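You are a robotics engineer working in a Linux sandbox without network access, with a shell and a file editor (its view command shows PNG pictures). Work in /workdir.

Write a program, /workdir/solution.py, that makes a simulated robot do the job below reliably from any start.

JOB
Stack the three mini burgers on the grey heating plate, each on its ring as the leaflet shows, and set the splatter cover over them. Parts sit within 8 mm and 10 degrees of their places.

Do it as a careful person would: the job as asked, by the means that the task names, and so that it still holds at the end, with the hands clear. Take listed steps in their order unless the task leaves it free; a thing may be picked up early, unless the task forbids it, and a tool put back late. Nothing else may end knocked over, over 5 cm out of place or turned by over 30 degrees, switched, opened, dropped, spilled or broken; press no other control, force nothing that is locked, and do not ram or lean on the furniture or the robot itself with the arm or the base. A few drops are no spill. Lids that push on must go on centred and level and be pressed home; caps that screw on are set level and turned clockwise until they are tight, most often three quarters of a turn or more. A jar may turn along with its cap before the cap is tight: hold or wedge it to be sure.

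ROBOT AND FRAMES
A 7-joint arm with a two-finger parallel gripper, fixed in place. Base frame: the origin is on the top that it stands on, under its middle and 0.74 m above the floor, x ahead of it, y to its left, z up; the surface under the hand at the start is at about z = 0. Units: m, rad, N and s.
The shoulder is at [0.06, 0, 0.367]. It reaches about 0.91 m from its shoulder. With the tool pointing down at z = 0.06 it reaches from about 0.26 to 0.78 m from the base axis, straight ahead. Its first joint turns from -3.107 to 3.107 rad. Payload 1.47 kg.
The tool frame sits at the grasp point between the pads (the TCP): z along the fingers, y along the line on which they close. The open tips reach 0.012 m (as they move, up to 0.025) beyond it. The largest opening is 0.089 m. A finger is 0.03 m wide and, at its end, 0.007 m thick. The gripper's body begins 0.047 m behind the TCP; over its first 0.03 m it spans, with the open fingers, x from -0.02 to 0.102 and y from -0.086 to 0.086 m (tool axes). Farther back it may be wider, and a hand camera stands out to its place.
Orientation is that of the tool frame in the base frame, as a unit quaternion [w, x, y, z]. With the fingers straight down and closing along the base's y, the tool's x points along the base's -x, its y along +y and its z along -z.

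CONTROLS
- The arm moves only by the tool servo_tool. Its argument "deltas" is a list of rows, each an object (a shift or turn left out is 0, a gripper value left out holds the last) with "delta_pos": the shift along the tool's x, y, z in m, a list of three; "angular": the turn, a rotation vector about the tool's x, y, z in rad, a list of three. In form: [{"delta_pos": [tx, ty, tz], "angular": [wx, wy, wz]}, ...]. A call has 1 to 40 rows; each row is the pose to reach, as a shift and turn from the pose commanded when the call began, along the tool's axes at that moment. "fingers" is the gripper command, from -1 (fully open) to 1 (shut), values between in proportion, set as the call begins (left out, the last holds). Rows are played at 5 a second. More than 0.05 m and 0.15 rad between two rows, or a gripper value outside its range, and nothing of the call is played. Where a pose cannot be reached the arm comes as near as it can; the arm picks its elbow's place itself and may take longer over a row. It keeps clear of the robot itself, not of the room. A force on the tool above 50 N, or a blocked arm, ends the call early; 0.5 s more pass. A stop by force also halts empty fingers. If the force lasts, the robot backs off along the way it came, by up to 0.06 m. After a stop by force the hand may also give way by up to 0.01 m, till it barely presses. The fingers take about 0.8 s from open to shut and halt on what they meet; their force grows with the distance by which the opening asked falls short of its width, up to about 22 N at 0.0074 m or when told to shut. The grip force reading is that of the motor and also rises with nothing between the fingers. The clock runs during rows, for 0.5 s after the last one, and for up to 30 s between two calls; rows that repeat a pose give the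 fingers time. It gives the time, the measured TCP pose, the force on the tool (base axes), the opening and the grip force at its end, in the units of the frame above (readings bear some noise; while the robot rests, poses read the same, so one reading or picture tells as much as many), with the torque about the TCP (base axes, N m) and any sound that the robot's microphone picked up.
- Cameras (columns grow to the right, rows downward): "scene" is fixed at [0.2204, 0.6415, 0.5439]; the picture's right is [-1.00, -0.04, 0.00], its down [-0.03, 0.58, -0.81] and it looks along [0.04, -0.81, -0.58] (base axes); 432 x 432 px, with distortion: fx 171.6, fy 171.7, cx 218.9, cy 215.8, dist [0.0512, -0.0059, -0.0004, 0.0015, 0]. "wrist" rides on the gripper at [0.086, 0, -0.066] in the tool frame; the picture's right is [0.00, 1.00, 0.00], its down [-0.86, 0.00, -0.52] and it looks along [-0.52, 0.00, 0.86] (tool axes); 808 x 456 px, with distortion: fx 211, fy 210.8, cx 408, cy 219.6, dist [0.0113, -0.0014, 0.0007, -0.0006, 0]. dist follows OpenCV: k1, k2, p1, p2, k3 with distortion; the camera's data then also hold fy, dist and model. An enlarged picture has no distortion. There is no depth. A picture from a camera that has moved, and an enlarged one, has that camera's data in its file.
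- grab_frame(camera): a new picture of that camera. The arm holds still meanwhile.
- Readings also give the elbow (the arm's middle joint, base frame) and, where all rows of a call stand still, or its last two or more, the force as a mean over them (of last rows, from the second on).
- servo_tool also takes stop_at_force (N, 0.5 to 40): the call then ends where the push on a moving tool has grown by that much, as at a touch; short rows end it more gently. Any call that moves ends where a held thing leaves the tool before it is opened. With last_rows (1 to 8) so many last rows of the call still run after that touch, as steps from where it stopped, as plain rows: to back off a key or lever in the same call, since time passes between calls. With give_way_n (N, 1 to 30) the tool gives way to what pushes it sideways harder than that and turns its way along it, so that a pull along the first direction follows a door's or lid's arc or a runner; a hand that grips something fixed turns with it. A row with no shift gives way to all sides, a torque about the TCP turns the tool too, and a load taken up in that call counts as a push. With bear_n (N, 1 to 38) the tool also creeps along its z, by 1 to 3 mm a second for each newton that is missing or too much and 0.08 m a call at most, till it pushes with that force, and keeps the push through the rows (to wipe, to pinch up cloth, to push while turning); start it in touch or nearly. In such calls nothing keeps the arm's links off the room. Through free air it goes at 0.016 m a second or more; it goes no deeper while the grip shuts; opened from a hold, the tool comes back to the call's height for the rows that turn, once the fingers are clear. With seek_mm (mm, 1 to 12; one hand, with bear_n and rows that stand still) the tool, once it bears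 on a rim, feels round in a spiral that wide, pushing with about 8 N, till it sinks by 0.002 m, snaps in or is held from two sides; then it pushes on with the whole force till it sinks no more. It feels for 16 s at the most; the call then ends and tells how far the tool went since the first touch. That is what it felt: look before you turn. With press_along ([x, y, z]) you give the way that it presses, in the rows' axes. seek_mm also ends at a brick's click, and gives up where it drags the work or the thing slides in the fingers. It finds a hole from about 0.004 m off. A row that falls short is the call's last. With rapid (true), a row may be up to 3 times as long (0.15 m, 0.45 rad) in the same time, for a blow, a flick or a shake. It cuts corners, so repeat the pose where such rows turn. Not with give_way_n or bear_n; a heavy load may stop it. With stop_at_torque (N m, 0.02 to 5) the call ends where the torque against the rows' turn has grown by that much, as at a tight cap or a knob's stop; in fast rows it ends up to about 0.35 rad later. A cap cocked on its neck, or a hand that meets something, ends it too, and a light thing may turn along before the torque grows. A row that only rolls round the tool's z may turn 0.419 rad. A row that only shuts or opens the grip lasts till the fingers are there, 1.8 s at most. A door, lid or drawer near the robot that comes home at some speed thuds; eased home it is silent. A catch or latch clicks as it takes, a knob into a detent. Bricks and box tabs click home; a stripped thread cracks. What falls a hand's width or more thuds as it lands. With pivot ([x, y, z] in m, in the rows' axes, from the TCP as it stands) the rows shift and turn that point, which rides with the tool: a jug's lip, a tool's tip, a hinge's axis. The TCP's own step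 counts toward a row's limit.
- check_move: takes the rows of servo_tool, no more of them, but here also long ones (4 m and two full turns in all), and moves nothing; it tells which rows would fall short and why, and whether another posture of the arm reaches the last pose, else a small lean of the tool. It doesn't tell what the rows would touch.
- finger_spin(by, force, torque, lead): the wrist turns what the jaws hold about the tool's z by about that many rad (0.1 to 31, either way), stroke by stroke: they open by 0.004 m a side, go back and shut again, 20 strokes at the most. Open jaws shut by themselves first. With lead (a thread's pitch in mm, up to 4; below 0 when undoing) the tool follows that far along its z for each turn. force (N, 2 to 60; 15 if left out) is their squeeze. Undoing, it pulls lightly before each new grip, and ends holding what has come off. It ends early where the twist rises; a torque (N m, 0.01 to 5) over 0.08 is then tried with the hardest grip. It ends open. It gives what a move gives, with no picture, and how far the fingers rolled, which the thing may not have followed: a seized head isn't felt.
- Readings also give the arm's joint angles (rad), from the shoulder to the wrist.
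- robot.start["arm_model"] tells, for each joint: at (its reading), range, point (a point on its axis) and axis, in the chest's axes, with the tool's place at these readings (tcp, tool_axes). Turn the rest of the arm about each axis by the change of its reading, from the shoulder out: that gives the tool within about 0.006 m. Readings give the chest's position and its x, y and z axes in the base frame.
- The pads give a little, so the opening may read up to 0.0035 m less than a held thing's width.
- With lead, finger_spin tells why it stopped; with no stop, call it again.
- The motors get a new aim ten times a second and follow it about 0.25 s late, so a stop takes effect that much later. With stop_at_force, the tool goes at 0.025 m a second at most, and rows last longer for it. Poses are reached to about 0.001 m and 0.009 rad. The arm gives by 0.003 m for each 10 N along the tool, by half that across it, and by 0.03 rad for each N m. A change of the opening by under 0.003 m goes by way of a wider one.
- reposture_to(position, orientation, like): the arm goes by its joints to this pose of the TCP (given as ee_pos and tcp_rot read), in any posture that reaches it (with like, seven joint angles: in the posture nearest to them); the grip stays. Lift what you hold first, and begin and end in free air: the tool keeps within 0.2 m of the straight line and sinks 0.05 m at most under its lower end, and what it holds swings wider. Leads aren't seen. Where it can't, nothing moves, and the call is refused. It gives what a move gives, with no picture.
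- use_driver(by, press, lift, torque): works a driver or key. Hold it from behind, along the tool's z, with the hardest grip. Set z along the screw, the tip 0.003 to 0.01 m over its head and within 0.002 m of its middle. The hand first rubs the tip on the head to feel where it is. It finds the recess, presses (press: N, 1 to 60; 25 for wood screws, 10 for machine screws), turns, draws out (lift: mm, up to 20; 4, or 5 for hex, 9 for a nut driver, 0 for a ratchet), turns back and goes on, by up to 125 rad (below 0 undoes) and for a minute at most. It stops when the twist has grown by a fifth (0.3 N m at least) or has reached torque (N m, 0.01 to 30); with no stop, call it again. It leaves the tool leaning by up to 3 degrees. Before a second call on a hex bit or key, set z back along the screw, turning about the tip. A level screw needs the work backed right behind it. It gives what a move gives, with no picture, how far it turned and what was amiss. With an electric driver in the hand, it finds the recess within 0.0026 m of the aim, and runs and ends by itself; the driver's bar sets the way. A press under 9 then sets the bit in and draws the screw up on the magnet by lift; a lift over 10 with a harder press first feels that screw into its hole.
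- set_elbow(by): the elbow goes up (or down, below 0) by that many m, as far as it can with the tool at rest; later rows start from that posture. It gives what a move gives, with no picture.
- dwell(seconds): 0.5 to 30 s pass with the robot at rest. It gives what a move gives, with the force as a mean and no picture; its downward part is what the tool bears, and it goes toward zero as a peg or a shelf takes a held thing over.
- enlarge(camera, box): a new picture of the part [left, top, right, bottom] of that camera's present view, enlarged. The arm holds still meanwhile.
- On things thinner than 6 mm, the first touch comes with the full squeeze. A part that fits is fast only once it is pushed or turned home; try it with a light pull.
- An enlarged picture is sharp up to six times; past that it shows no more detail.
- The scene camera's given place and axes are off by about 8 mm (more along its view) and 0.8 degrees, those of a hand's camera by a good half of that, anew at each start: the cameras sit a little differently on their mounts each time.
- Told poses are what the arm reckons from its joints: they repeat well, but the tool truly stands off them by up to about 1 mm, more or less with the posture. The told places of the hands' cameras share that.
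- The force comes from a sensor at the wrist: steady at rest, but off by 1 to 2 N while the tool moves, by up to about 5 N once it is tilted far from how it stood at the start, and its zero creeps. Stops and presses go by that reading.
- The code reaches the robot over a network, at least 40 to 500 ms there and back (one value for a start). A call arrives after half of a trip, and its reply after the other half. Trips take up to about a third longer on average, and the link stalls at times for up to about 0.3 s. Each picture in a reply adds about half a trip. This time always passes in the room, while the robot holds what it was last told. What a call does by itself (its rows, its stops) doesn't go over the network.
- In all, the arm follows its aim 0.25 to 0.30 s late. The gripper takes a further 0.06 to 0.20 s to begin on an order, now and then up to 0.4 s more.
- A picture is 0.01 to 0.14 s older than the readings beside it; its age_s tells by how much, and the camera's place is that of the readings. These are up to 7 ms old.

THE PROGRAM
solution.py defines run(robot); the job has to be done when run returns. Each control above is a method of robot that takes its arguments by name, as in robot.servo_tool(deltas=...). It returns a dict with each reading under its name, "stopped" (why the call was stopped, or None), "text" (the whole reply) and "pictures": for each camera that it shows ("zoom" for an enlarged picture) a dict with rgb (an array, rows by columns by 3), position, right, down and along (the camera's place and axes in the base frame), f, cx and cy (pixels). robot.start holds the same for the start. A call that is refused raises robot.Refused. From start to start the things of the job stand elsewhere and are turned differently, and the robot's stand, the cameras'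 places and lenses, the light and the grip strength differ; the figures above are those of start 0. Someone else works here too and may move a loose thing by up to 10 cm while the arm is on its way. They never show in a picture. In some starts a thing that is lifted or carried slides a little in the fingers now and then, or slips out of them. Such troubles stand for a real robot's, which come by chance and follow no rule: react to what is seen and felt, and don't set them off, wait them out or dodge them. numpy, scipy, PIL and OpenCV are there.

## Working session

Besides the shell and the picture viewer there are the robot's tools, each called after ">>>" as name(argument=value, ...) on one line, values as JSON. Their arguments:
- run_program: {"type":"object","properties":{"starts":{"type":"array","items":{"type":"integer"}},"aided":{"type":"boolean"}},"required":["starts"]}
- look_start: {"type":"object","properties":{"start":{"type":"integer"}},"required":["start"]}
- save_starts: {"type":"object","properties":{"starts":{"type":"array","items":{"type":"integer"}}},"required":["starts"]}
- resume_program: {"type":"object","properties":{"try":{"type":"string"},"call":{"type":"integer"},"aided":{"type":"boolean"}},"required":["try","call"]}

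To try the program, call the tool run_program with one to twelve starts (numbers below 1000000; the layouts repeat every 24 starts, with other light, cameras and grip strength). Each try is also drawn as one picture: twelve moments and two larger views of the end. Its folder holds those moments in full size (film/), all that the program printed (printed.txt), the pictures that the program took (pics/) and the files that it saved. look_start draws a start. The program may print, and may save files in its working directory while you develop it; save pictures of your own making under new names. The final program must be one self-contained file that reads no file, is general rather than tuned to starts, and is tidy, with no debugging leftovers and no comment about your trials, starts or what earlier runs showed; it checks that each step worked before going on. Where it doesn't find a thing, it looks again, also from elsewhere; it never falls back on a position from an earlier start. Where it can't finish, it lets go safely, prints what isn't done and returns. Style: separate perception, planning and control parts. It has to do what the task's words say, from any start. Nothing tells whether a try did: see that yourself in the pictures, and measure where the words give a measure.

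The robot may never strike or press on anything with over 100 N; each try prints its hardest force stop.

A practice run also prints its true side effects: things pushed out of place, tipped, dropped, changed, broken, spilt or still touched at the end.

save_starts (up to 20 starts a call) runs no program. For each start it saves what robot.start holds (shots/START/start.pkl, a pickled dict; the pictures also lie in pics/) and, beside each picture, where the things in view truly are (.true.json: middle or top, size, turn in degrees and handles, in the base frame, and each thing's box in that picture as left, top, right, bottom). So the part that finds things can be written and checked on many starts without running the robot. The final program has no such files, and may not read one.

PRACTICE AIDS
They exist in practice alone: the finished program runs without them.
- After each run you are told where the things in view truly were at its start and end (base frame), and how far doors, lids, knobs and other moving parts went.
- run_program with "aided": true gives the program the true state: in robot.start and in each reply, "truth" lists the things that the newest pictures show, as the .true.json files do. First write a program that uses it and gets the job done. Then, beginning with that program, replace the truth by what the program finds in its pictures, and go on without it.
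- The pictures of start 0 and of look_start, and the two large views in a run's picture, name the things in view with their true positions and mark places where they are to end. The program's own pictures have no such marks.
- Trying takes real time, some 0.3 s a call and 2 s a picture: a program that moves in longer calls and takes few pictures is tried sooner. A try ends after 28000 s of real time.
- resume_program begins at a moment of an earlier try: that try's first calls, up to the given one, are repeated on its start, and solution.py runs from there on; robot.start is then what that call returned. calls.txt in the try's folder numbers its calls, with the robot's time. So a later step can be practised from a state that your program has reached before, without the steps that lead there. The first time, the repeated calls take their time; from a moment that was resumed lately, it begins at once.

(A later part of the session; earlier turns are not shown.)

```bash
cd /workdir && cat src/h_control.py src/f_scene.py
```

```text
# =============================================================================
# Control
# =============================================================================

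TOUCH_FORCE = 3.5
GRIP_RATE = 2100.0      # N for each m by which the opening asked falls short


class Arm:
    """The robot's controls in terms of poses, with its latest readings."""

    def __init__(self, robot):
        self.robot, self.reading = robot, robot.start
        self.camera = Camera()
        self.asked = WIDEST_OPENING

    @property
    def tool(self):
        w, x, y, z = self.reading["tcp_rot"]
        return make_pose(self.reading["ee_pos"], Rotation.from_quat([x, y, z, w]).as_rotvec())

    @property
    def joints(self):
        return np.array(self.reading["joint angles"])

    @property
    def opening(self):
        return self.reading["width"]

    def call(self, control, **arguments):
        try:
            reply = getattr(self.robot, control)(**arguments)
        except self.robot.Refused as refusal:
            raise Trouble(f"{control} was refused: {refusal}") from None
        if "ee_pos" in reply:
            self.reading = reply
        return reply

    def look(self):
        picture = self.call("grab_frame", camera="wrist")["pictures"]["wrist"]
        return View(self.camera, picture, self.tool, self.opening)

    def is_at(self, pose, tolerance=0.003):
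        shift, turn = difference(self.tool, pose)
        return shift < tolerance and turn < 10 * tolerance

    def follow(self, goal, parts, **extras):
        """Moves the tool along a straight line, in rows that end at these parts of the way."""
        change = inverse(self.tool) @ goal
        rows = [{"delta_pos": (change[:3, 3] * part).tolist(),
                 "angular": (turn_of(change) * part).tolist()} for part in parts]
        self.call("servo_tool", deltas=rows, **extras)

    def slide(self, goal):
        """Moves the tool straight through free air. Tells whether it got there."""
        shift, turn = difference(self.tool, goal)
        count = int(min(39, max(shift / 0.025, turn / 0.1))) + 1
        self.follow(goal, np.arange(1, count + 1) / count)
        return self.is_at(goal)

    def feel_to(self, goal):
        """Moves the tool straight, ever more slowly, till a touch. Tells how far it stayed short."""
        way = max(difference(self.tool, goal)[0], 0.001)
        left = np.r_[np.arange(0.0, 0.004, 0.001), 0.004, 0.006, np.arange(0.009, 0.12, 0.004)]
        self.follow(goal, 1 - left[left < way][::-1] / way, stop_at_force=TOUCH_FORCE)
        short = difference(self.tool, goal)[0]
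        return short if self.reading["stopped"] or short > 0.002 else 0.0

    def swing(self, tool, joints):
        """Moves by the joints to a pose."""
        x, y, z, w = Rotation.from_matrix(tool[:3, :3]).as_quat().tolist()
        self.call("reposture_to", position=tool[:3, 3].tolist(), orientation=[w, x, y, z],
                  like=joints.tolist())
        return self.is_at(tool, 0.008)

    def set_fingers(self, opening, settle=0):
        self.asked = opening
        command = float(np.clip(1 - 2 * opening / WIDEST_OPENING, -1, 1))
        self.call("servo_tool", deltas=[{}] * (1 + settle), fingers=command)

    def holds(self):
        """Whether something keeps the fingers from the opening that they were asked for."""
        return self.reading["grip_force"] + GRIP_RATE * (self.opening - self.asked) > 4.0


# =============================================================================
# Perception: the scene
# =============================================================================

ROUGH = (0.01, 0.01, 0.006, 0.12, 0.12, 0.3)        # spreads of a part's pose, as for FLAT
LEANING = (0.004, 0.004, 0.0007, 0.035, 0.035, 0.1)
ANYWHERE = (0.01, 0.01, 0.02, 0.3, 0.3, 0.3)
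IN_HAND = (0.003, 0.0007, 0.0015, 0.03, 0.08, 0.03)
AT_KNOB = (0.001, 0.001, 0.0005, 0.002, 0.002, 0.1)  # spreads of the cover's pose
HANGING = (0.002, 0.002, 0.003, 0.03, 0.015, 0.1)
FOUND = 0.45                                        # the least support of a fit that counts


class Scene:
    """What is known of the things on the table."""

    def __init__(self):
        self.stand = Thing(STAND, np.eye(4))
        self.plate = self.cover = self.leaflet = self.table = None
        self.boards, self.loose = [], []
        self.stacks = [[] for _ in RECIPES]

    def things(self, but=None):
        known = [self.stand, self.plate, self.cover, self.leaflet, *self.boards, *self.loose,
                 *(part for stack in self.stacks for part in stack)]
        return [thing for thing in known if thing is not None and thing is not but]

    def screens(self):
        """The corners of the tall things that hide others."""
        return [transform(thing.pose, thing.kind.outline)
                for thing in (self.stand, self.leaflet) if thing is not None]

    def clearance(self, points, but=None, radii=0.0):
        """How near these points, or balls round them, come to the table or to a thing."""
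        least = np.min(points[:, 2] - radii)
        for thing in self.things(but):
            near = np.linalg.norm(points[:, :2] - thing.pose[:2, 3], axis=1) - radii
            if near.min() < thing.kind.extent + min(least, 0.03):
                least = min(least, np.min(thing.distance(points) - radii))
        return float(least)

    def ground(self, points, but=None):
        """The height of whatever lies under these points."""
        return np.max([thing.heights(points) for thing in self.things(but)
                       if thing not in (self.stand, self.leaflet)], axis=0)

    def next_place(self, ring):
        """The pose for the next part on a ring."""
        height = PLATE_FLOOR + sum(part.kind.height for part in self.stacks[ring])
        return self.plate.pose @ make_pose((RING_PLACES[ring], 0, height))

    def lies_on_plate(self, part):
        foot = transform(part.pose, circle(part.kind.width / 2 + 0.004))
        return bool(self.plate.heights(foot).any())

    def move_plate(self, pose):
        """Takes note of a new pose of the plate, with the burgers on it."""
        change = pose @ inverse(self.plate.pose)
        for thing in [self.plate] + [part for stack in self.stacks for part in stack]:
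            thing.pose = change @ thing.pose


def open_table(scene, chart):
    """The cells of the table that are not under the robot's stand."""
    return chart.table() & (scene.stand.distance(CELLS) > 0)


def sight_plate(scene, views):
    """The plate's rough pose."""
    chart = Chart(views, PLATE_FLOOR, scene.screens())
    pose = find_slab(chart, PLATE, open_table(scene, chart))
    if pose is None:
        raise Trouble("the heating plate is not in sight")
    return pose


def read_furniture(scene, views):
    """Finds the table, the boards, the leaflet and the cover."""
    scene.leaflet = None
    chart = Chart(views, 0.006, scene.screens())
    scene.table, scene.boards = open_table(scene, chart), []
    for kind in (BUN_BOARD, FILLING_BOARD):
        pose = find_slab(chart, kind, scene.table)
        if pose is None:
            raise Trouble(f"the {kind.name} is not in sight")
        if kind is FILLING_BOARD:
            pose = turn_to_rail(chart, pose, scene)
        pose = fit_outline(views, kind, pose, FLAT, 0.012, scene.screens()).pose
        scene.boards.append(Thing(kind, level_pose(*pose[:2, 3], 0, yaw_of(pose))))
    bare = scene.table & np.all([thing.distance(CELLS) > 0.01
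                                 for thing in [scene.plate] + scene.boards], axis=0)
    pose = find_leaflet(Chart(views, 0.0, scene.screens()), bare)
    if pose is None:
        raise Trouble("the leaflet is not in sight")
    scene.leaflet = Thing(LEAFLET, pose)


def turn_to_rail(chart, pose, scene):
    """The filling board's pose, turned by quarters till its rail lies under the cheddar."""
    cheese = CELLS[(chart.share(CHEDDAR.colour) > 0.5) & scene.table]

    def on_rail(pose):
        local = transform(inverse(pose), cheese)[:, :2] - (0, RAIL_PLACE)
        return (plan_distance(local, 0.26, CHEDDAR.width) < 0).sum()

    return max((pose @ level_pose(0, 0, 0, quarter * np.pi / 2) for quarter in range(4)), key=on_rail)


def read_cover(scene, views):
    pose = find_cover(views, scene.table, scene.screens())
    if pose is None:
        raise Trouble("the splatter cover is not in sight")
    scene.cover = Thing(COVER, pose)


def sight_parts(scene, views, z=0.018):
    """The parts that these views show, but for those in the burgers, best first."""
    parts = []
    for score, kind, pose in find_parts(Chart(views, z, scene.screens()), scene.table):
        stacked = any(stack[-1].kind is kind and ground_distance(stack[-1].pose, pose) < 0.045
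                      for stack in scene.stacks if stack)
        if score > 0.3 and not stacked:
            parts.append(Thing(kind, shifted(pose, (0, 0, z - kind.height * 0.7))))
    return parts


def read_parts(scene, views):
    """Lists the loose parts. Tells whether all that the burgers still need are among them."""
    wanted = Counter(kind for recipe, stack in zip(RECIPES, scene.stacks)
                     for kind in recipe[len(stack):])
    scene.loose = []
    for z in (0.018, 0.045, 0.075):
        for part in sight_parts(scene, views, z) if +wanted else ():
            known = any(ground_distance(part.pose, other.pose) < 0.03 for other in scene.loose)
            if wanted[part.kind] > 0 and not known and refit(scene, part, best_views(scene, views, part)):
                wanted[part.kind] -= 1
                scene.loose.append(part)
    return not +wanted


def follow_parts(scene, view):
    """Takes note of loose parts that a view shows at a new place."""
    for seen in sight_parts(scene, [view]):
        alike = sorted((part for part in scene.loose if part.kind is seen.kind),
                       key=lambda part: ground_distance(part.pose, seen.pose))
        if not alike or ground_distance(seen.pose, view.tool) > 0.25 \
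                or ground_distance(alike[0].pose, seen.pose) < 0.008:
            continue
        if not refit(scene, seen, [view], but=alike[0], least=0.65):
            continue
        for part in alike:
            distance = ground_distance(part.pose, seen.pose)
            if distance < 0.02 or distance < 0.2 and is_gone(scene, part, view):
                part.pose = seen.pose
                break


def is_gone(scene, part, view, surely=False):
    """Whether a view shows a part's place without the part's colours."""
    points = transform(part.pose, circle(0.019, part.kind.height * 0.8))
    pixels = view.project(points)[0][None]
    shown = view.shows(pixels, screens=scene.screens())
    shares = colour_shares(view.tones_of(view.colours_at(pixels)))
    share = share_of(shares, part.kind.colour, *(part.kind.akin if surely else ()))
    return shown.mean() > 0.3 and share[shown].mean() < 0.3


def best_views(scene, views, thing, count=3):
    """The views that show a thing whole and from nearest above."""
    def quality(view):
        rim = view.project(transform(thing.pose, circle(0.03, 0.01)))[0]
        ray = view.pose[:3, 3] - thing.pose[:3, 3]
        return view.shows(rim[None], screens=scene.screens()).mean() ** 4 * ray[2] / (ray @ ray)

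    return sorted(views, key=quality, reverse=True)[:count]


def rest_poses(scene, part, pose, but):
    """The ways in which a part near this pose can rest on what lies under it."""
    radius = part.kind.width / 2
    foot = np.vstack([circle(radius), circle(radius * 0.7, count=32), circle(radius * 0.3, count=12)])
    steps = np.linspace(-0.5, 0.5, 41)
    slopes = lattice(steps, steps, [0])
    shifts = np.vstack([np.zeros(3), circle(0.003, count=6), circle(0.006, count=8)])
    middle = transform(pose, (0, 0, part.kind.height / 2))
    rests = []
    for heights in scene.ground(middle + shifts[:, None] + foot, but):
        levels = (heights - slopes @ foot.T).max(1)
        best = (levels + 0.002 * np.linalg.norm(slopes, axis=1)).argmin()
        if all(abs(levels[best] - z) > 0.002 or np.linalg.norm(slopes[best] - slope) > 0.08
               for z, slope in rests):
            rests.append((levels[best], slopes[best]))
    poses = []
    for z, slope in rests:
        tilt = make_pose(turn=np.cross(slope, (0, 0, 1)))
        foot_middle = middle - tilt[:3, 2] * part.kind.height / 2
        poses.append(shifted(tilt @ level_pose(0, 0, 0, yaw_of(pose)), (*foot_middle[:2], z)))
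    return poses


def refit(scene, part, views, but=None, least=FOUND):
    """Corrects the pose of a part that lies within about a centimetre of it. Tells if it is there."""
    def fit(guess, spread, reach):
        return fit_outline(views, part.kind, guess, spread, reach, scene.screens())

    turns = np.radians((0, 30, 60) if part.kind.square else (0,))
    rough = min((fit(part.pose @ level_pose(0, 0, 0, turn), ROUGH, 0.012) for turn in turns),
                key=lambda each: each.cost)
    best = min((fit(pose, LEANING if tilt_of(pose) > 0.01 else FLAT, 0.005)
                for pose in rest_poses(scene, part, rough.pose, but or part)),
               key=lambda each: each.cost)
    if len(views) > 1 and best.support < 0.7:
        free = fit(rough.pose, ANYWHERE, 0.008)
        if free.support > max(0.7, best.support + 0.2):
            best = free
    if best.support < least or best.sight < 0.2:
        return False
    part.pose = best.pose
    return True


def fit_turned(views, kind, guess, spread, screens=()):
    """The best fit of a thing that may be turned some degrees from a guess."""
    return min((fit_outline(views, kind, guess @ level_pose(0, 0, 0, turn), spread, 0.008, screens)
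                for turn in ((0,) if kind.round else (0, -0.07, 0.07))), key=lambda fit: fit.cost)


def locate_held(view, kind, in_hand):
    """The pose of a held thing in the tool frame, corrected if the view shows it well."""
    # The spreads are meant along the tool's axes, so a part's frame is turned to match them.
    if kind is not COVER:
        turn = yaw_of(inverse(in_hand))
        in_hand = in_hand @ level_pose(0, 0, 0, turn - wrap(turn, np.pi / 2) * kind.square)
    fit = fit_turned([view], kind, view.tool @ in_hand, HANGING if kind is COVER else IN_HAND)
    return inverse(view.tool) @ fit.pose if fit.support > FOUND else in_hand


def locate_cover(scene, views, guess):
    """The standing cover's pose, or None: its knob tells where it is, its outline how it is turned."""
    knob = fit_outline(views, KNOB, guess @ TO_KNOB, FLAT, 0.008, scene.screens())
    if knob.support < FOUND:
        return None
    fit = fit_turned(views, COVER, knob.pose @ inverse(TO_KNOB), AT_KNOB, scene.screens())
    return fit.pose if fit.support > 0.3 else None
```

```bash
cd /workdir && cat src/a_head.py src/b_job.py src/g_plan.py
```

```text
"""Stacks three mini burgers on the heating plate and sets the splatter cover over them.

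The file has five parts: the job's data, perception, planning, control and the
job's steps. Poses are 4 x 4 matrices in the base frame. A thing's own frame
has its origin in the middle of its underside and z up. Units: m, rad, N.
"""
import itertools
from collections import Counter
from dataclasses import dataclass
from functools import cached_property, lru_cache

import cv2
import numpy as np
from scipy.optimize import least_squares
from scipy.spatial.transform import Rotation


class Trouble(Exception):
    """A step did not work."""


class Lost(Trouble):
    """A thing has got away, but should lie near where it was last known."""


# =============================================================================
# Geometry
# =============================================================================

def make_pose(position=(0, 0, 0), turn=(0, 0, 0)):
    """The pose with this position and rotation vector."""
    pose = np.eye(4)
    pose[:3, :3] = cv2.Rodrigues(np.array(turn, float))[0]
    pose[:3, 3] = position
    return pose


def level_pose(x, y, z, yaw=0.0):
    return make_pose((x, y, z), (0, 0, yaw))


def shifted(pose, shift):
    """The pose moved by a shift along the base's axes."""
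    return make_pose(shift) @ pose


def inverse(pose):
    result = np.eye(4)
    result[:3, :3] = pose[:3, :3].T
    result[:3, 3] = -pose[:3, :3].T @ pose[:3, 3]
    return result


def transform(pose, points):
    return np.asarray(points, float) @ pose[:3, :3].T + pose[:3, 3]


def turn_of(rotation):
    return Rotation.from_matrix(rotation[:3, :3]).as_rotvec()


def yaw_of(pose):
    return float(np.arctan2(pose[1, 0], pose[0, 0]))


def tilt_of(pose):
    return float(np.arccos(np.clip(pose[2, 2], -1, 1)))


def wrap(angle, period=2 * np.pi):
    return (angle + period / 2) % period - period / 2


def ground_distance(first, second):
    """The horizontal distance between two poses."""
    return float(np.linalg.norm(first[:2, 3] - second[:2, 3]))


def difference(first, second):
    """The distance and the angle between two poses."""
    change = inverse(first) @ second
    return float(np.linalg.norm(change[:3, 3])), float(np.linalg.norm(turn_of(change)))


def between(first, second, part):
    """The pose that lies this part of the way from one pose to another."""
    change = inverse(first) @ second
    return first @ make_pose(change[:3, 3] * part, turn_of(change) * part)


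def circle(radius, z=0.0, count=48):
    angles = np.arange(count) * 2 * np.pi / count
    return np.c_[radius * np.cos(angles), radius * np.sin(angles), np.full(count, z)]


def lathe(*profile):
    """Points on the solid of revolution with this (radius, z) profile."""
    return np.vstack([circle(radius, z) for radius, z in profile])


def rectangle(length, width, z, step=0.01):
    """Points along the sides of a level rectangle."""
    xs = np.linspace(-length / 2, length / 2, int(length / step) + 2)
    ys = np.linspace(-width / 2, width / 2, int(width / step) + 2)
    return np.vstack([lattice(xs, ys[[0, -1]], [z]), lattice(xs[[0, -1]], ys[1:-1], [z])])


def rounded_rectangle(length, width, corner, z):
    arcs = circle(corner, z, 24)
    return arcs + np.sign(arcs + 1e-9) * (length / 2 - corner, width / 2 - corner, 0)


def plan_distance(points, length, width, corner=0.0):
    """Signed distances of (x, y) points from a rectangle with rounded corners."""
    over = np.abs(points) - (length / 2 - corner, width / 2 - corner)
    return np.linalg.norm(np.maximum(over, 0), axis=-1) + np.minimum(over.max(-1), 0) - corner


def block(length, width, height):
    return np.vstack([rectangle(length, width, 0.0), rectangle(length, width, height)])


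def lattice(xs, ys, zs):
    return np.stack(np.meshgrid(xs, ys, zs, indexing="ij"), -1).reshape(-1, 3)


# =============================================================================
# The job's things
# =============================================================================

@dataclass(frozen=True, eq=False)
class Kind:
    """A sort of thing, as the camera sees it and as the hand meets it."""
    name: str
    width: float
    height: float
    boxes: tuple              # its body: (x, y, z, length, width, height, corner radius) each
    colour: str = None        # what shows inside its outline
    outline: np.ndarray = None
    akin: tuple = ()          # other colours that it takes on, as in a highlight
    berth: float = 0.003      # how far the hand keeps from its sides
    squeeze: float = 0.004    # by how much the opening asked falls short of its width
    square: bool = False

    @cached_property
    def round(self):
        _, _, _, length, _, _, corner = self.boxes[0]
        return length <= 2 * corner

    @cached_property
    def extent(self):
        """The radius of a circle about its origin that holds it, with its berth."""
        return self.berth + max(np.hypot(abs(x) + length / 2, abs(y) + width / 2)
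                                for x, y, _, length, width, _, _ in self.boxes)


@dataclass(eq=False)
class Thing:
    kind: Kind
    pose: np.ndarray

    def distance(self, points):
        """Signed distances of points from the body, which its berth makes wider."""
        local = transform(inverse(self.pose), points)
        result = np.full(local.shape[:-1], np.inf)
        for x, y, z, length, width, height, corner in self.kind.boxes:
            aside = plan_distance(local[..., :2] - (x, y), length, width, corner) - self.kind.berth
            above = np.abs(local[..., 2] - z - height / 2) - height / 2
            outside = np.hypot(np.maximum(aside, 0), np.maximum(above, 0))
            result = np.minimum(result, outside + np.minimum(np.maximum(aside, above), 0))
        return result

    def heights(self, points):
        """The height of its top under each point, 0 where a point lies beside it."""
        local = transform(inverse(self.pose), points)[..., :2]
        return np.max([np.where(plan_distance(local - (x, y), length, width, corner) < 0,
                                self.pose[2, 3] + z + height, 0.0)
                       for x, y, z, length, width, height, corner in self.kind.boxes], axis=0)


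def round_part(name, colour, height, *profile, **more):
    radius = max(radius for radius, _ in profile)
    box = (0, 0, 0, 2 * radius, 2 * radius, height, radius)
    return Kind(name, 2 * radius, height, (box,), colour, lathe(*profile), **more)


# The squeezes come to about 5 N, well short of a dent; buns and tomato give a lot.
# The outline of a bun base is that of its pale cut face.
BASE = round_part("bun base", "crumb", 0.016, (0.0277, 0.016), squeeze=0.011)
TOP = round_part("bun top", "crust", 0.024, (0.027, 0), (0.028, 0.003), (0.0275, 0.008),
                 (0.025, 0.013), (0.021, 0.0175), (0.015, 0.0212), (0.007, 0.0235),
                 akin=("breading", "batter", "wood"), squeeze=0.012)
PATTY = round_part("patty", "beef", 0.012, (0.027, 0), (0.028, 0.006), (0.027, 0.012))
CHICKEN = round_part("chicken fillet", "breading", 0.015,
                     (0.0265, 0), (0.0275, 0.0075), (0.0265, 0.015), akin=("crust",))
ONION = round_part("onion ring", "batter", 0.012, (0.022, 0), (0.0255, 0.002), (0.027, 0.006),
                   (0.0255, 0.010), (0.022, 0.012), squeeze=0.003)
TOMATO = round_part("tomato slice", "tomato", 0.009, (0.0265, 0), (0.0265, 0.009),
                    akin=("red", "beef"), squeeze=0.0095)
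CHEDDAR = Kind("cheddar square", 0.05, 0.004, ((0, 0, 0, 0.05, 0.05, 0.004, 0),), "cheese",
               block(0.05, 0.05, 0.004), akin=("batter", "crust", "wood", "crumb"),
               squeeze=0.0037, square=True)

# The leaflet's burgers from the bottom up, for the rings with one, two and three dots.
RECIPES = ((BASE, PATTY, CHEDDAR, TOMATO, TOP),
           (BASE, PATTY, CHEDDAR, PATTY, TOP),
           (BASE, CHICKEN, ONION, CHEDDAR, TOP))
PARTS = (BASE, TOP, PATTY, CHICKEN, ONION, TOMATO, CHEDDAR)

RING_PLACES = (-0.086, 0.0, 0.086)
RING_RADIUS = 0.030
PLATE_FLOOR = 0.006
DOT_PITCH, DOT_SIDE = 0.0111, 0.056
PLATE = Kind("heating plate", 0.124, 0.013,
             ((0, 0, 0, 0.3, 0.124, PLATE_FLOOR, 0),
              (0, 0.056, 0, 0.3, 0.012, 0.013, 0), (0, -0.056, 0, 0.3, 0.012, 0.013, 0),
              (0.1445, 0, 0, 0.011, 0.124, 0.013, 0), (-0.1445, 0, 0, 0.011, 0.124, 0.013, 0)),
             "grey", block(0.3, 0.124, 0.013), berth=0.002)

KNOB_FOOT = 0.080
TO_KNOB = make_pose((0, 0, KNOB_FOOT))
KNOB = round_part("knob", "red", 0.022, (0.012, 0), (0.012, 0.019), (0.0105, 0.0215),
                  akin=("tomato", "beef"))
COVER = Kind("splatter cover", KNOB.width, KNOB_FOOT + KNOB.height,
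             ((0, 0, 0, 0.272, 0.094, KNOB_FOOT, 0.014),
              (0, 0, KNOB_FOOT, KNOB.width, KNOB.width, KNOB.height, KNOB.width / 2)),
             "veiled table",
             np.vstack([rounded_rectangle(0.272, 0.094, 0.014, 0.0),
                        rounded_rectangle(0.272, 0.094, 0.014, 0.072),
                        rounded_rectangle(0.256, 0.078, 0.006, KNOB_FOOT)]),
             akin=("table", "grey", "white", "wood", "beef", "black"), berth=0.005, squeeze=0.012)

BUN_BOARD = Kind("bun board", 0.19, 0.01, ((0, 0, 0, 0.27, 0.19, 0.01, 0),), "wood",
                 block(0.27, 0.19, 0.01), berth=0.002)
RAIL_PLACE = 0.086
FILLING_BOARD = Kind("filling board", 0.26, 0.01,
                     ((0, 0, 0, 0.27, 0.26, 0.01, 0), (0, RAIL_PLACE, 0.01, 0.26, 0.026, 0.008, 0)),
                     "white", block(0.27, 0.26, 0.01), berth=0.002)

# The leaflet stands like a tent. Its frame lies in the middle of its front foot, y to the back.
LEAFLET = Kind("leaflet", 0.42, 0.265,
               tuple((0, 0.096 + 0.277 * z, z, 0.42, 0.193 - 0.555 * z, 0.034, 0)
                     for z in np.arange(8) * 0.034),
               outline=np.vstack([lattice((-0.215, 0.215), (-0.004, 0.193), [0]),
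                                  lattice((-0.215, 0.215), [0.147], [0.27])]), berth=0.016)

# The robot's stand: its foot, its slab, the mast and the arm's own column, in the base frame.
STAND = Kind("stand", 0.35, 0.1,
             ((0, 0, 0, 0.22, 0.22, 0.07, 0.11), (-0.039, 0.043, 0.069, 0.354, 0.346, 0.033, 0),
              (-0.08, 0.15, 0.1, 0.07, 0.07, 0.9, 0.035), (0.06, 0, 0.1, 0.13, 0.13, 0.32, 0.065)),
             outline=np.vstack([lattice((-0.2, 0.138), (-0.13, 0.216), (0.069, 0.1)), circle(0.11)]))

# The hand: how far the fingertips reach beyond the TCP at each opening.
WIDEST_OPENING = 0.089
TIP_REACH = ((0.0, 0.0245), (0.0215, 0.025), (0.0355, 0.0242), (0.0488, 0.0228), (0.0581, 0.0212),
             (0.0707, 0.0181), (0.0799, 0.0154), (WIDEST_OPENING, 0.0122))
FINGER_WIDTH = 0.03
PALM = -0.047
# The gripper's body, the box on its back and the camera, as slices (z, least x, most x, width).
HAND_SLICES = ((-0.043, -0.022, 0.036, 0.112), (-0.058, -0.025, 0.036, 0.112),
               (-0.075, -0.028, 0.037, 0.112), (-0.10, -0.032, 0.038, 0.108),
               (-0.15, -0.04, 0.04, 0.10),
               (-0.083, -0.062, -0.036, 0.036), (-0.105, -0.062, -0.036, 0.036),
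               (-0.128, -0.062, -0.036, 0.036),
               (-0.061, 0.088, 0.108, 0.046), (-0.078, 0.066, 0.118, 0.046),
               (-0.097, 0.066, 0.12, 0.046))


def tip_reach(opening):
    return float(np.interp(opening, *zip(*TIP_REACH)))


def finger_sections(opening):
    """A finger from tip to root as (z, inner y, outer y) in the tool frame."""
    tip, inner = tip_reach(opening), opening / 2
    return ((tip, inner, inner + 0.007), (tip - 0.012, inner, inner + 0.014),
            (tip - 0.034, inner, inner + 0.019), (PALM, 0.015, inner + 0.04),
            (PALM - 0.02, 0.015, inner + 0.049))


# =============================================================================
# Planning
# =============================================================================

SHOULDER = np.array([0.06, 0.0])
LEANS = (0, 0.15, 0.3, 0.45, 0.6, 0.75, -0.15, -0.3, -0.45, -0.6)
TIP_GAP = 0.0025        # between the fingertips and the underside of the part they hold
LEAST_ROOM = 0.001      # between the hand and anything else, beyond that thing's berth
SPARE_OPENING = 0.016
LOOK_HEIGHT = 0.10
ABOVE = 0.04
HOVER = 0.05
COVER_HOVER = 0.09


def hand_down(position, yaw, lean=0.0):
    """The pose of a hand that points down with its camera toward yaw; lean raises the camera."""
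    return level_pose(*position, yaw) @ make_pose(turn=(0, -lean, 0)) @ np.diag([1, -1, -1, 1.0])


def hand_out(bearing, radius, z, lean=0.0):
    """A hand at this bearing and distance from the shoulder, with its camera outside."""
    x, y = SHOULDER + radius * np.array([np.cos(bearing), np.sin(bearing)])
    return hand_down((x, y, z), bearing, lean)


def bearing_of(pose):
    return float(np.arctan2(pose[1, 3] - SHOULDER[1], pose[0, 3] - SHOULDER[0]))


def twist_of(tool):
    """How far the wrist is turned from having the camera outside."""
    return wrap(yaw_of(tool) - bearing_of(tool))


def raised(pose, height):
    return shifted(pose, (0, 0, height))


def backed(tool, way):
    """A tool pose drawn back along the fingers."""
    return tool @ make_pose((0, 0, -way))


@lru_cache(maxsize=None)
def hand_points(opening):
    """Points on the fingers and on the gripper's body, in the tool frame."""
    z, inner, outer = np.array(finger_sections(opening))[::-1].T
    xs = np.linspace(-FINGER_WIDTH / 2, FINGER_WIDTH / 2, 5)
    fingers = [lattice(xs, np.outer((-1, 1), (np.interp(level, z, inner),
                                              np.interp(level, z, outer))).ravel(), [level])
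               for level in [*(z[-1] - np.array([0, 0.005, 0.012, 0.024, 0.036, 0.048])), PALM, z[0]]]
    body = [rectangle(most - least, width, level, 0.016) + ((least + most) / 2, 0, 0)
            for level, least, most, width in HAND_SLICES]
    palm = lattice((-0.005, 0.018), np.linspace(-0.04, 0.04, 5), [HAND_SLICES[0][0]])
    return np.vstack(fingers + body + [palm])


def body_points(kind):
    """Points on a carried thing, in its own frame."""
    _, _, _, length, width, height, _ = kind.boxes[0]
    return np.vstack([circle(width / 2, z, 16) if kind.round else rectangle(length, width, z, 0.015)
                      for z in (0, height)])


def turns(axis, angles):
    """The rotations about the y (1) or z (2) axis by these angles."""
    return Rotation.from_rotvec(np.outer(angles, np.eye(3)[axis])).as_matrix()


def unit(vectors):
    return vectors / np.linalg.norm(vectors, axis=-1, keepdims=True)


def roll_and_bend(rotations):
    """The angles of rotations that are a turn about z and then one about y."""
    return (np.arctan2(-rotations[:, 0, 1], rotations[:, 1, 1]),
            np.arctan2(-rotations[:, 2, 0], rotations[:, 2, 2]))


class Kinematics:
    """The arm's chain of joints. Standing straight, they turn about z and y by turns."""

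    def __init__(self, start):
        model, chest = start["arm_model"], np.array(start["chest position"])
        self.home, self.limits = np.array(model["at"]), np.array(model["range"])
        self.points, self.axes = np.array(model["point"]) + chest, unit(np.array(model["axis"]))
        self.tool = make_pose(np.array(model["tcp"]) + chest, turn_of(np.array(model["tool_axes"]).T))
        self.straight, points = self.chain(np.zeros(7))
        self.shoulder = points[1]
        self.upper_arm, self.forearm, self.hand = np.diff(
            [points[1], points[3], points[5], self.straight[:3, 3]], axis=0)

    def chain(self, joints):
        """The tool's pose, and a point on each joint's axis."""
        pose, points = np.eye(4), []
        for point, axis, angle in zip(self.points, self.axes, joints - self.home):
            points.append(pose[:3, :3] @ point + pose[:3, 3])
            turn = make_pose(turn=axis * angle)
            turn[:3, 3] = point - turn[:3, :3] @ point
            pose = pose @ turn
        return pose @ self.tool, np.array(points)

    def postures(self, tool):
        """The elbow-up joint angles that reach a pose, one row for each roll of the last joint."""
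        q7 = wrap(np.arange(120) * np.pi / 60 - twist_of(tool))
        hand = tool[:3, :3] @ self.straight[:3, :3].T @ turns(2, -q7)
        span = tool[:3, 3] - hand @ self.hand - self.shoulder
        along, hinge = unit(span), hand[:, :, 1]
        (upper, fore), (upper_angle, fore_angle) = zip(*[
            (np.hypot(x, z), np.arctan2(x, z)) for x, _, z in (self.upper_arm, self.forearm)])
        with np.errstate(invalid="ignore"):
            q4 = np.arccos(((span ** 2).sum(1) - upper ** 2 - fore ** 2) / (2 * upper * fore))
            q4 = np.where(np.isnan(q4), -9.0, q4 + upper_angle - fore_angle)
            x, _, z = (self.upper_arm + turns(1, q4) @ self.forearm).T
            span_angle = np.arctan2(x, z)
            # The elbow swings round the span till the forearm is square to the wrist's hinge.
            square = np.cross(along, hinge)
            cosine = -(along * hinge).sum(1) / np.tan(q4 - span_angle) / np.linalg.norm(square, axis=1)
            sine = np.sqrt(1 - cosine ** 2) * np.where(square[:, 2] < 0, 1, -1)
        down = cosine[:, None] * np.cross(unit(square), along) + sine[:, None] * unit(square)
        valid = np.isfinite(sine) & (q4 > 0) & (down[:, 2] < 0)
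        frames = np.stack([down, np.cross(along, down), along], -1)[valid]
        hand, q4, q7 = hand[valid], q4[valid], q7[valid]
        if not valid.any():
            return np.empty((0, 7))
        arm = frames @ turns(1, -span_angle[valid])
        q3 = wrap(np.arctan2(arm[:, 2, 1], -arm[:, 2, 0]), np.pi)
        q1, q2 = roll_and_bend(arm @ turns(2, -q3))
        q5, q6 = roll_and_bend((arm @ turns(1, q4)).transpose(0, 2, 1) @ hand)
        joints = np.c_[q1, q2, q3, q4, q5, q6, q7]
        return joints[np.all((joints > self.limits[:, 0] + 0.08) & (joints < self.limits[:, 1] - 0.08), 1)]

    def solve(self, tool, like=None):
        """The easiest joint angles that reach a pose, not far from those given, or None."""
        postures = self.postures(tool)
        cost = strain_of(postures) + (0 if like is None else 0.15 * np.abs(postures - like).sum(1))
        return postures[cost.argmin()] if len(postures) else None


def strain_of(joints):
    """Dislike of an elbow swung aside, a rolled wrist, and an arm that is all folded or stretched."""
    _, q2, q3, q4, q5, _, _ = np.abs(joints).T
    return (q3 * (0.2 + 2 * q2) + 0.1 * q5 + 5 * np.maximum(0, q4 - 2.97) + 2 * np.maximum(0, 0.9 - q4))


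def is_like(joints, other):
    """Whether the arm gets from one posture to the other without a swing of its elbow or wrist."""
    return other is None or np.abs(joints - other)[1:6].max() < 0.8 and abs(joints[6] - other[6]) < 1.2


@dataclass
class Load:
    """A thing in the hand, and its pose in the tool frame."""
    thing: Thing
    pose: np.ndarray


class Planner:
    """Chooses grips, ways to set things down, viewpoints and routes that keep clear of the scene."""

    def __init__(self, kinematics, scene):
        self.kinematics, self.scene = kinematics, scene
        self.shunned = []       # tool poses at which something has gone wrong

    def room(self, tool, opening, load=None, but=None):
        """The clearance of the hand, with its load, at a pose."""
        points = hand_points(round(opening, 3))
        if load is not None:
            points = np.vstack([points, transform(load.pose, body_points(load.thing.kind))])
        return self.scene.clearance(transform(tool, points), load.thing if load else but)

    def arm_room(self, joints):
        """The clearance of the forearm and the wrist."""
        points = self.kinematics.chain(joints)[1]
        balls = np.vstack([np.linspace(points[3], points[4], 5), np.linspace(points[5], points[6], 3)])
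        return self.scene.clearance(balls, radii=0.06)

    def strain(self, *tools):
        """How awkward it is to pass through these poses in one posture; endless if it cannot be."""
        worst, last = 0.0, None
        for tool in tools:
            joints = self.kinematics.solve(tool, last)
            if joints is None or self.arm_room(joints) < 0 or not is_like(joints, last):
                return np.inf
            failures = sum(shift < 0.02 and turn < 0.2
                           for shift, turn in (difference(tool, other) for other in self.shunned))
            worst, last = max(worst, strain_of(joints) + failures), joints
        return worst

    def cheapest(self, options, thing, place, lift, leave, later=lambda key: 0.0):
        """The best of some (cost, tool pose, key) options for holding a thing at a place.

        The fingers must be able to open and shut there. The hand, full or empty, must be able
        to come and go as leave tells. A pose may be lifted a little to clear what lies under the
        fingertips. later tells by an option's key what it will cost afterwards.
        Returns the cost and the pose.
        """
        shut, wide = thing.kind.width, thing.kind.width + SPARE_OPENING
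        best = (np.inf, None)
        for cost, lowest, key in sorted(options, key=lambda option: option[0]):
            if cost >= best[0]:
                break
            cost += later(key)
            for height in np.arange(0, lift + 1e-6, 0.001) if cost < best[0] else ():
                tool = shifted(lowest, place[:3, 2] * height)
                if all(self.room(tool, opening, but=thing) > LEAST_ROOM for opening in (shut, wide)):
                    break
            else:
                continue
            load = Load(thing, inverse(tool) @ place)
            room = min(self.room(leave(tool, way), wide, load if way > 0.02 else None, thing)
                       for way in (0.005, 0.015, 0.03, HOVER, 0.07, 0.09))
            cost += 100 * height + 100 * max(0, 0.006 - room)
            if room > LEAST_ROOM and cost < best[0]:
                cost += self.strain(leave(tool, HOVER), tool)
                if cost < best[0]:
                    best = (cost, tool)
        return best

    def grip(self, thing, goal=None, near=None):
        """The tool pose for gripping a thing so that it can be set down on a goal, or None."""
        kind = thing.kind
        gap, lift = TIP_GAP, min(0.004, kind.height - TIP_GAP - 0.004)
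        if kind is COVER:
            gap += KNOB_FOOT
        elif kind is CHEDDAR:
            gap, lift = -TIP_GAP, TIP_GAP + 0.002

        @lru_cache(maxsize=None)
        def later(key):
            if goal is None:
                return 0.0
            return self.set_down(Load(thing, inverse(grip_pose(kind, gap, *key))), goal)[0]

        options = []
        for yaw in np.radians(np.arange(0, 360, 90 if kind.square else 15)):
            for lean in LEANS:
                tool = thing.pose @ grip_pose(kind, gap, yaw, lean)
                cost = abs(lean) * (1.2 if lean > 0 else 1.6) + posture_cost(tool, near)
                if kind is COVER:
                    cost += abs(np.cos(yaw))
                options.append((cost, tool, (yaw if kind is COVER else 0.0, lean)))
        return self.cheapest(options, thing, thing.pose, lift, backed, later)[1]

    def set_down(self, load, goal, near=None):
        """The best tool pose for setting a load on a goal, turned as its shape allows, with its cost."""
        thing = load.thing
        step = 180 if thing.kind is COVER else 90 if thing.kind.square else 15
        tools = [goal @ level_pose(0, 0, 0, yaw) @ inverse(load.pose)
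                 for yaw in np.radians(np.arange(0, 360, step))]
        options = [(posture_cost(tool, near), tool, None) for tool in tools]
        return self.cheapest(options, thing, goal, 0.006, raised)

    def viewpoint(self, tool, opening):
        """A pose above a grip, and aside if it can be, from which the thing shows at another angle."""
        aside = [tool[:3, 1] * 0.06, tool[:3, 1] * -0.06, tool[:3, 0] * -0.05, np.zeros(3)]
        poses = [shifted(backed(tool, height), shift * (1, 1, 0))
                 for height in (LOOK_HEIGHT, LOOK_HEIGHT + 0.05, HOVER) for shift in aside]
        for pose in poses:
            if self.room(pose, opening) > 0.02 and self.strain(pose) < 0.5:
                return pose
        return backed(tool, HOVER)

    def parking_places(self, part):
        """The nearest places on bare table where a part is out of the way and easy to grip again."""
        cells = CELLS[::4, ::4][cv2.erode(self.scene.table.astype(np.uint8), np.ones((31, 31)),
                                          borderValue=0)[::4, ::4] > 0]
        radius = np.linalg.norm(cells[:, :2] - SHOULDER, axis=1)
        cells = cells[(radius > 0.25) & (radius < 0.62) & (cells[:, 0] > 0)]
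        room = np.min([thing.distance(cells + (0, 0, 0.002)) - (0.05 if thing.kind.height > 0.05 else 0)
                       for thing in self.scene.things(but=part)], axis=0)
        cost = np.linalg.norm(cells - part.pose[:3, 3], axis=1) + 20 * np.maximum(0, 0.06 - room)
        return [level_pose(*cells[index]) for index in cost.argsort()[:40:8] if room[index] > 0.035]

    def line_is_clear(self, start, goal, opening, load):
        """Whether a straight way is no tighter than its ends, or wide enough anyway."""
        count = int(np.linalg.norm(goal[:3, 3] - start[:3, 3]) / 0.015) + 3
        rooms = [self.room(between(start, goal, part), opening, load) for part in np.linspace(0, 1, count)]
        return min(rooms) > min(0.015, rooms[0], rooms[-1]) - 0.002

    def sweep_is_clear(self, start, goal, opening, load, least):
        for joints in np.linspace(start, goal, int(np.abs(goal - start).max() / 0.07) + 3):
            if self.room(self.kinematics.chain(joints)[0], opening, load) < least \
                    or self.arm_room(joints) < min(0.0, self.arm_room(start) - 0.002):
                return False
        return True

    def routes(self, joints, goal, opening, load):
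        """Clear routes to a pose as lists of joint angles, the lowest first."""
        start, end = self.kinematics.chain(joints)[0], self.kinematics.solve(goal)
        if end is None:
            return
        least = min(0.02, self.room(start, opening, load), self.room(goal, opening, load)) - 0.003
        bearing = (bearing_of(start) + bearing_of(goal)) / 2
        turn = level_pose(0, 0, 0, -(twist_of(start) + twist_of(goal)) / 2)
        for z, upright in itertools.product((0.0, 0.13, 0.17, 0.22, 0.28, 0.34), (True, False)):
            first, last = ([] if z < pose[2, 3] + 0.01 else [raised(pose, z - pose[2, 3])] if upright
                           else [backed(pose, (pose[2, 3] - z) / pose[2, 2])] for pose in (start, goal))
            middles = [[]] + [[hand_out(bearing, radius, z) @ turn] for radius in (0.4, 0.3) if z]
            for middle in middles:
                vias = [self.kinematics.solve(pose, like) for poses, like in
                        ((first, joints), (middle, (joints + end) / 2), (last, end)) for pose in poses]
                route = [via for via in vias if via is not None] + [end]
                if all(self.sweep_is_clear(a, b, opening, load, least)
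                       for a, b in zip([joints] + route, route)):
                    yield route


def grip_pose(kind, gap, yaw, lean):
    """The tool's pose in a thing's frame for a grip with the lowest point of the tips at gap."""
    # A leaning finger meets the thing near the lower corner of its tip.
    along = min(FINGER_WIDTH / 2, 0.003 / max(1e-6, abs(np.sin(lean))))
    contact = (np.sign(lean) * (along - FINGER_WIDTH / 2), 0, tip_reach(kind.width))
    return hand_down((0, 0, gap + along * abs(np.sin(lean))), yaw, lean) @ make_pose(np.negative(contact))


def posture_cost(tool, near):
    """Dislike of a twisted or sideways tipped hand, and of leaving a pose already taken."""
    cost = 0.06 * twist_of(tool) ** 2 + 1.5 * abs(tool[2, 1])
    if near is not None:
        cost += 0.8 * np.linalg.norm(turn_of(inverse(near) @ tool))
    return cost
```

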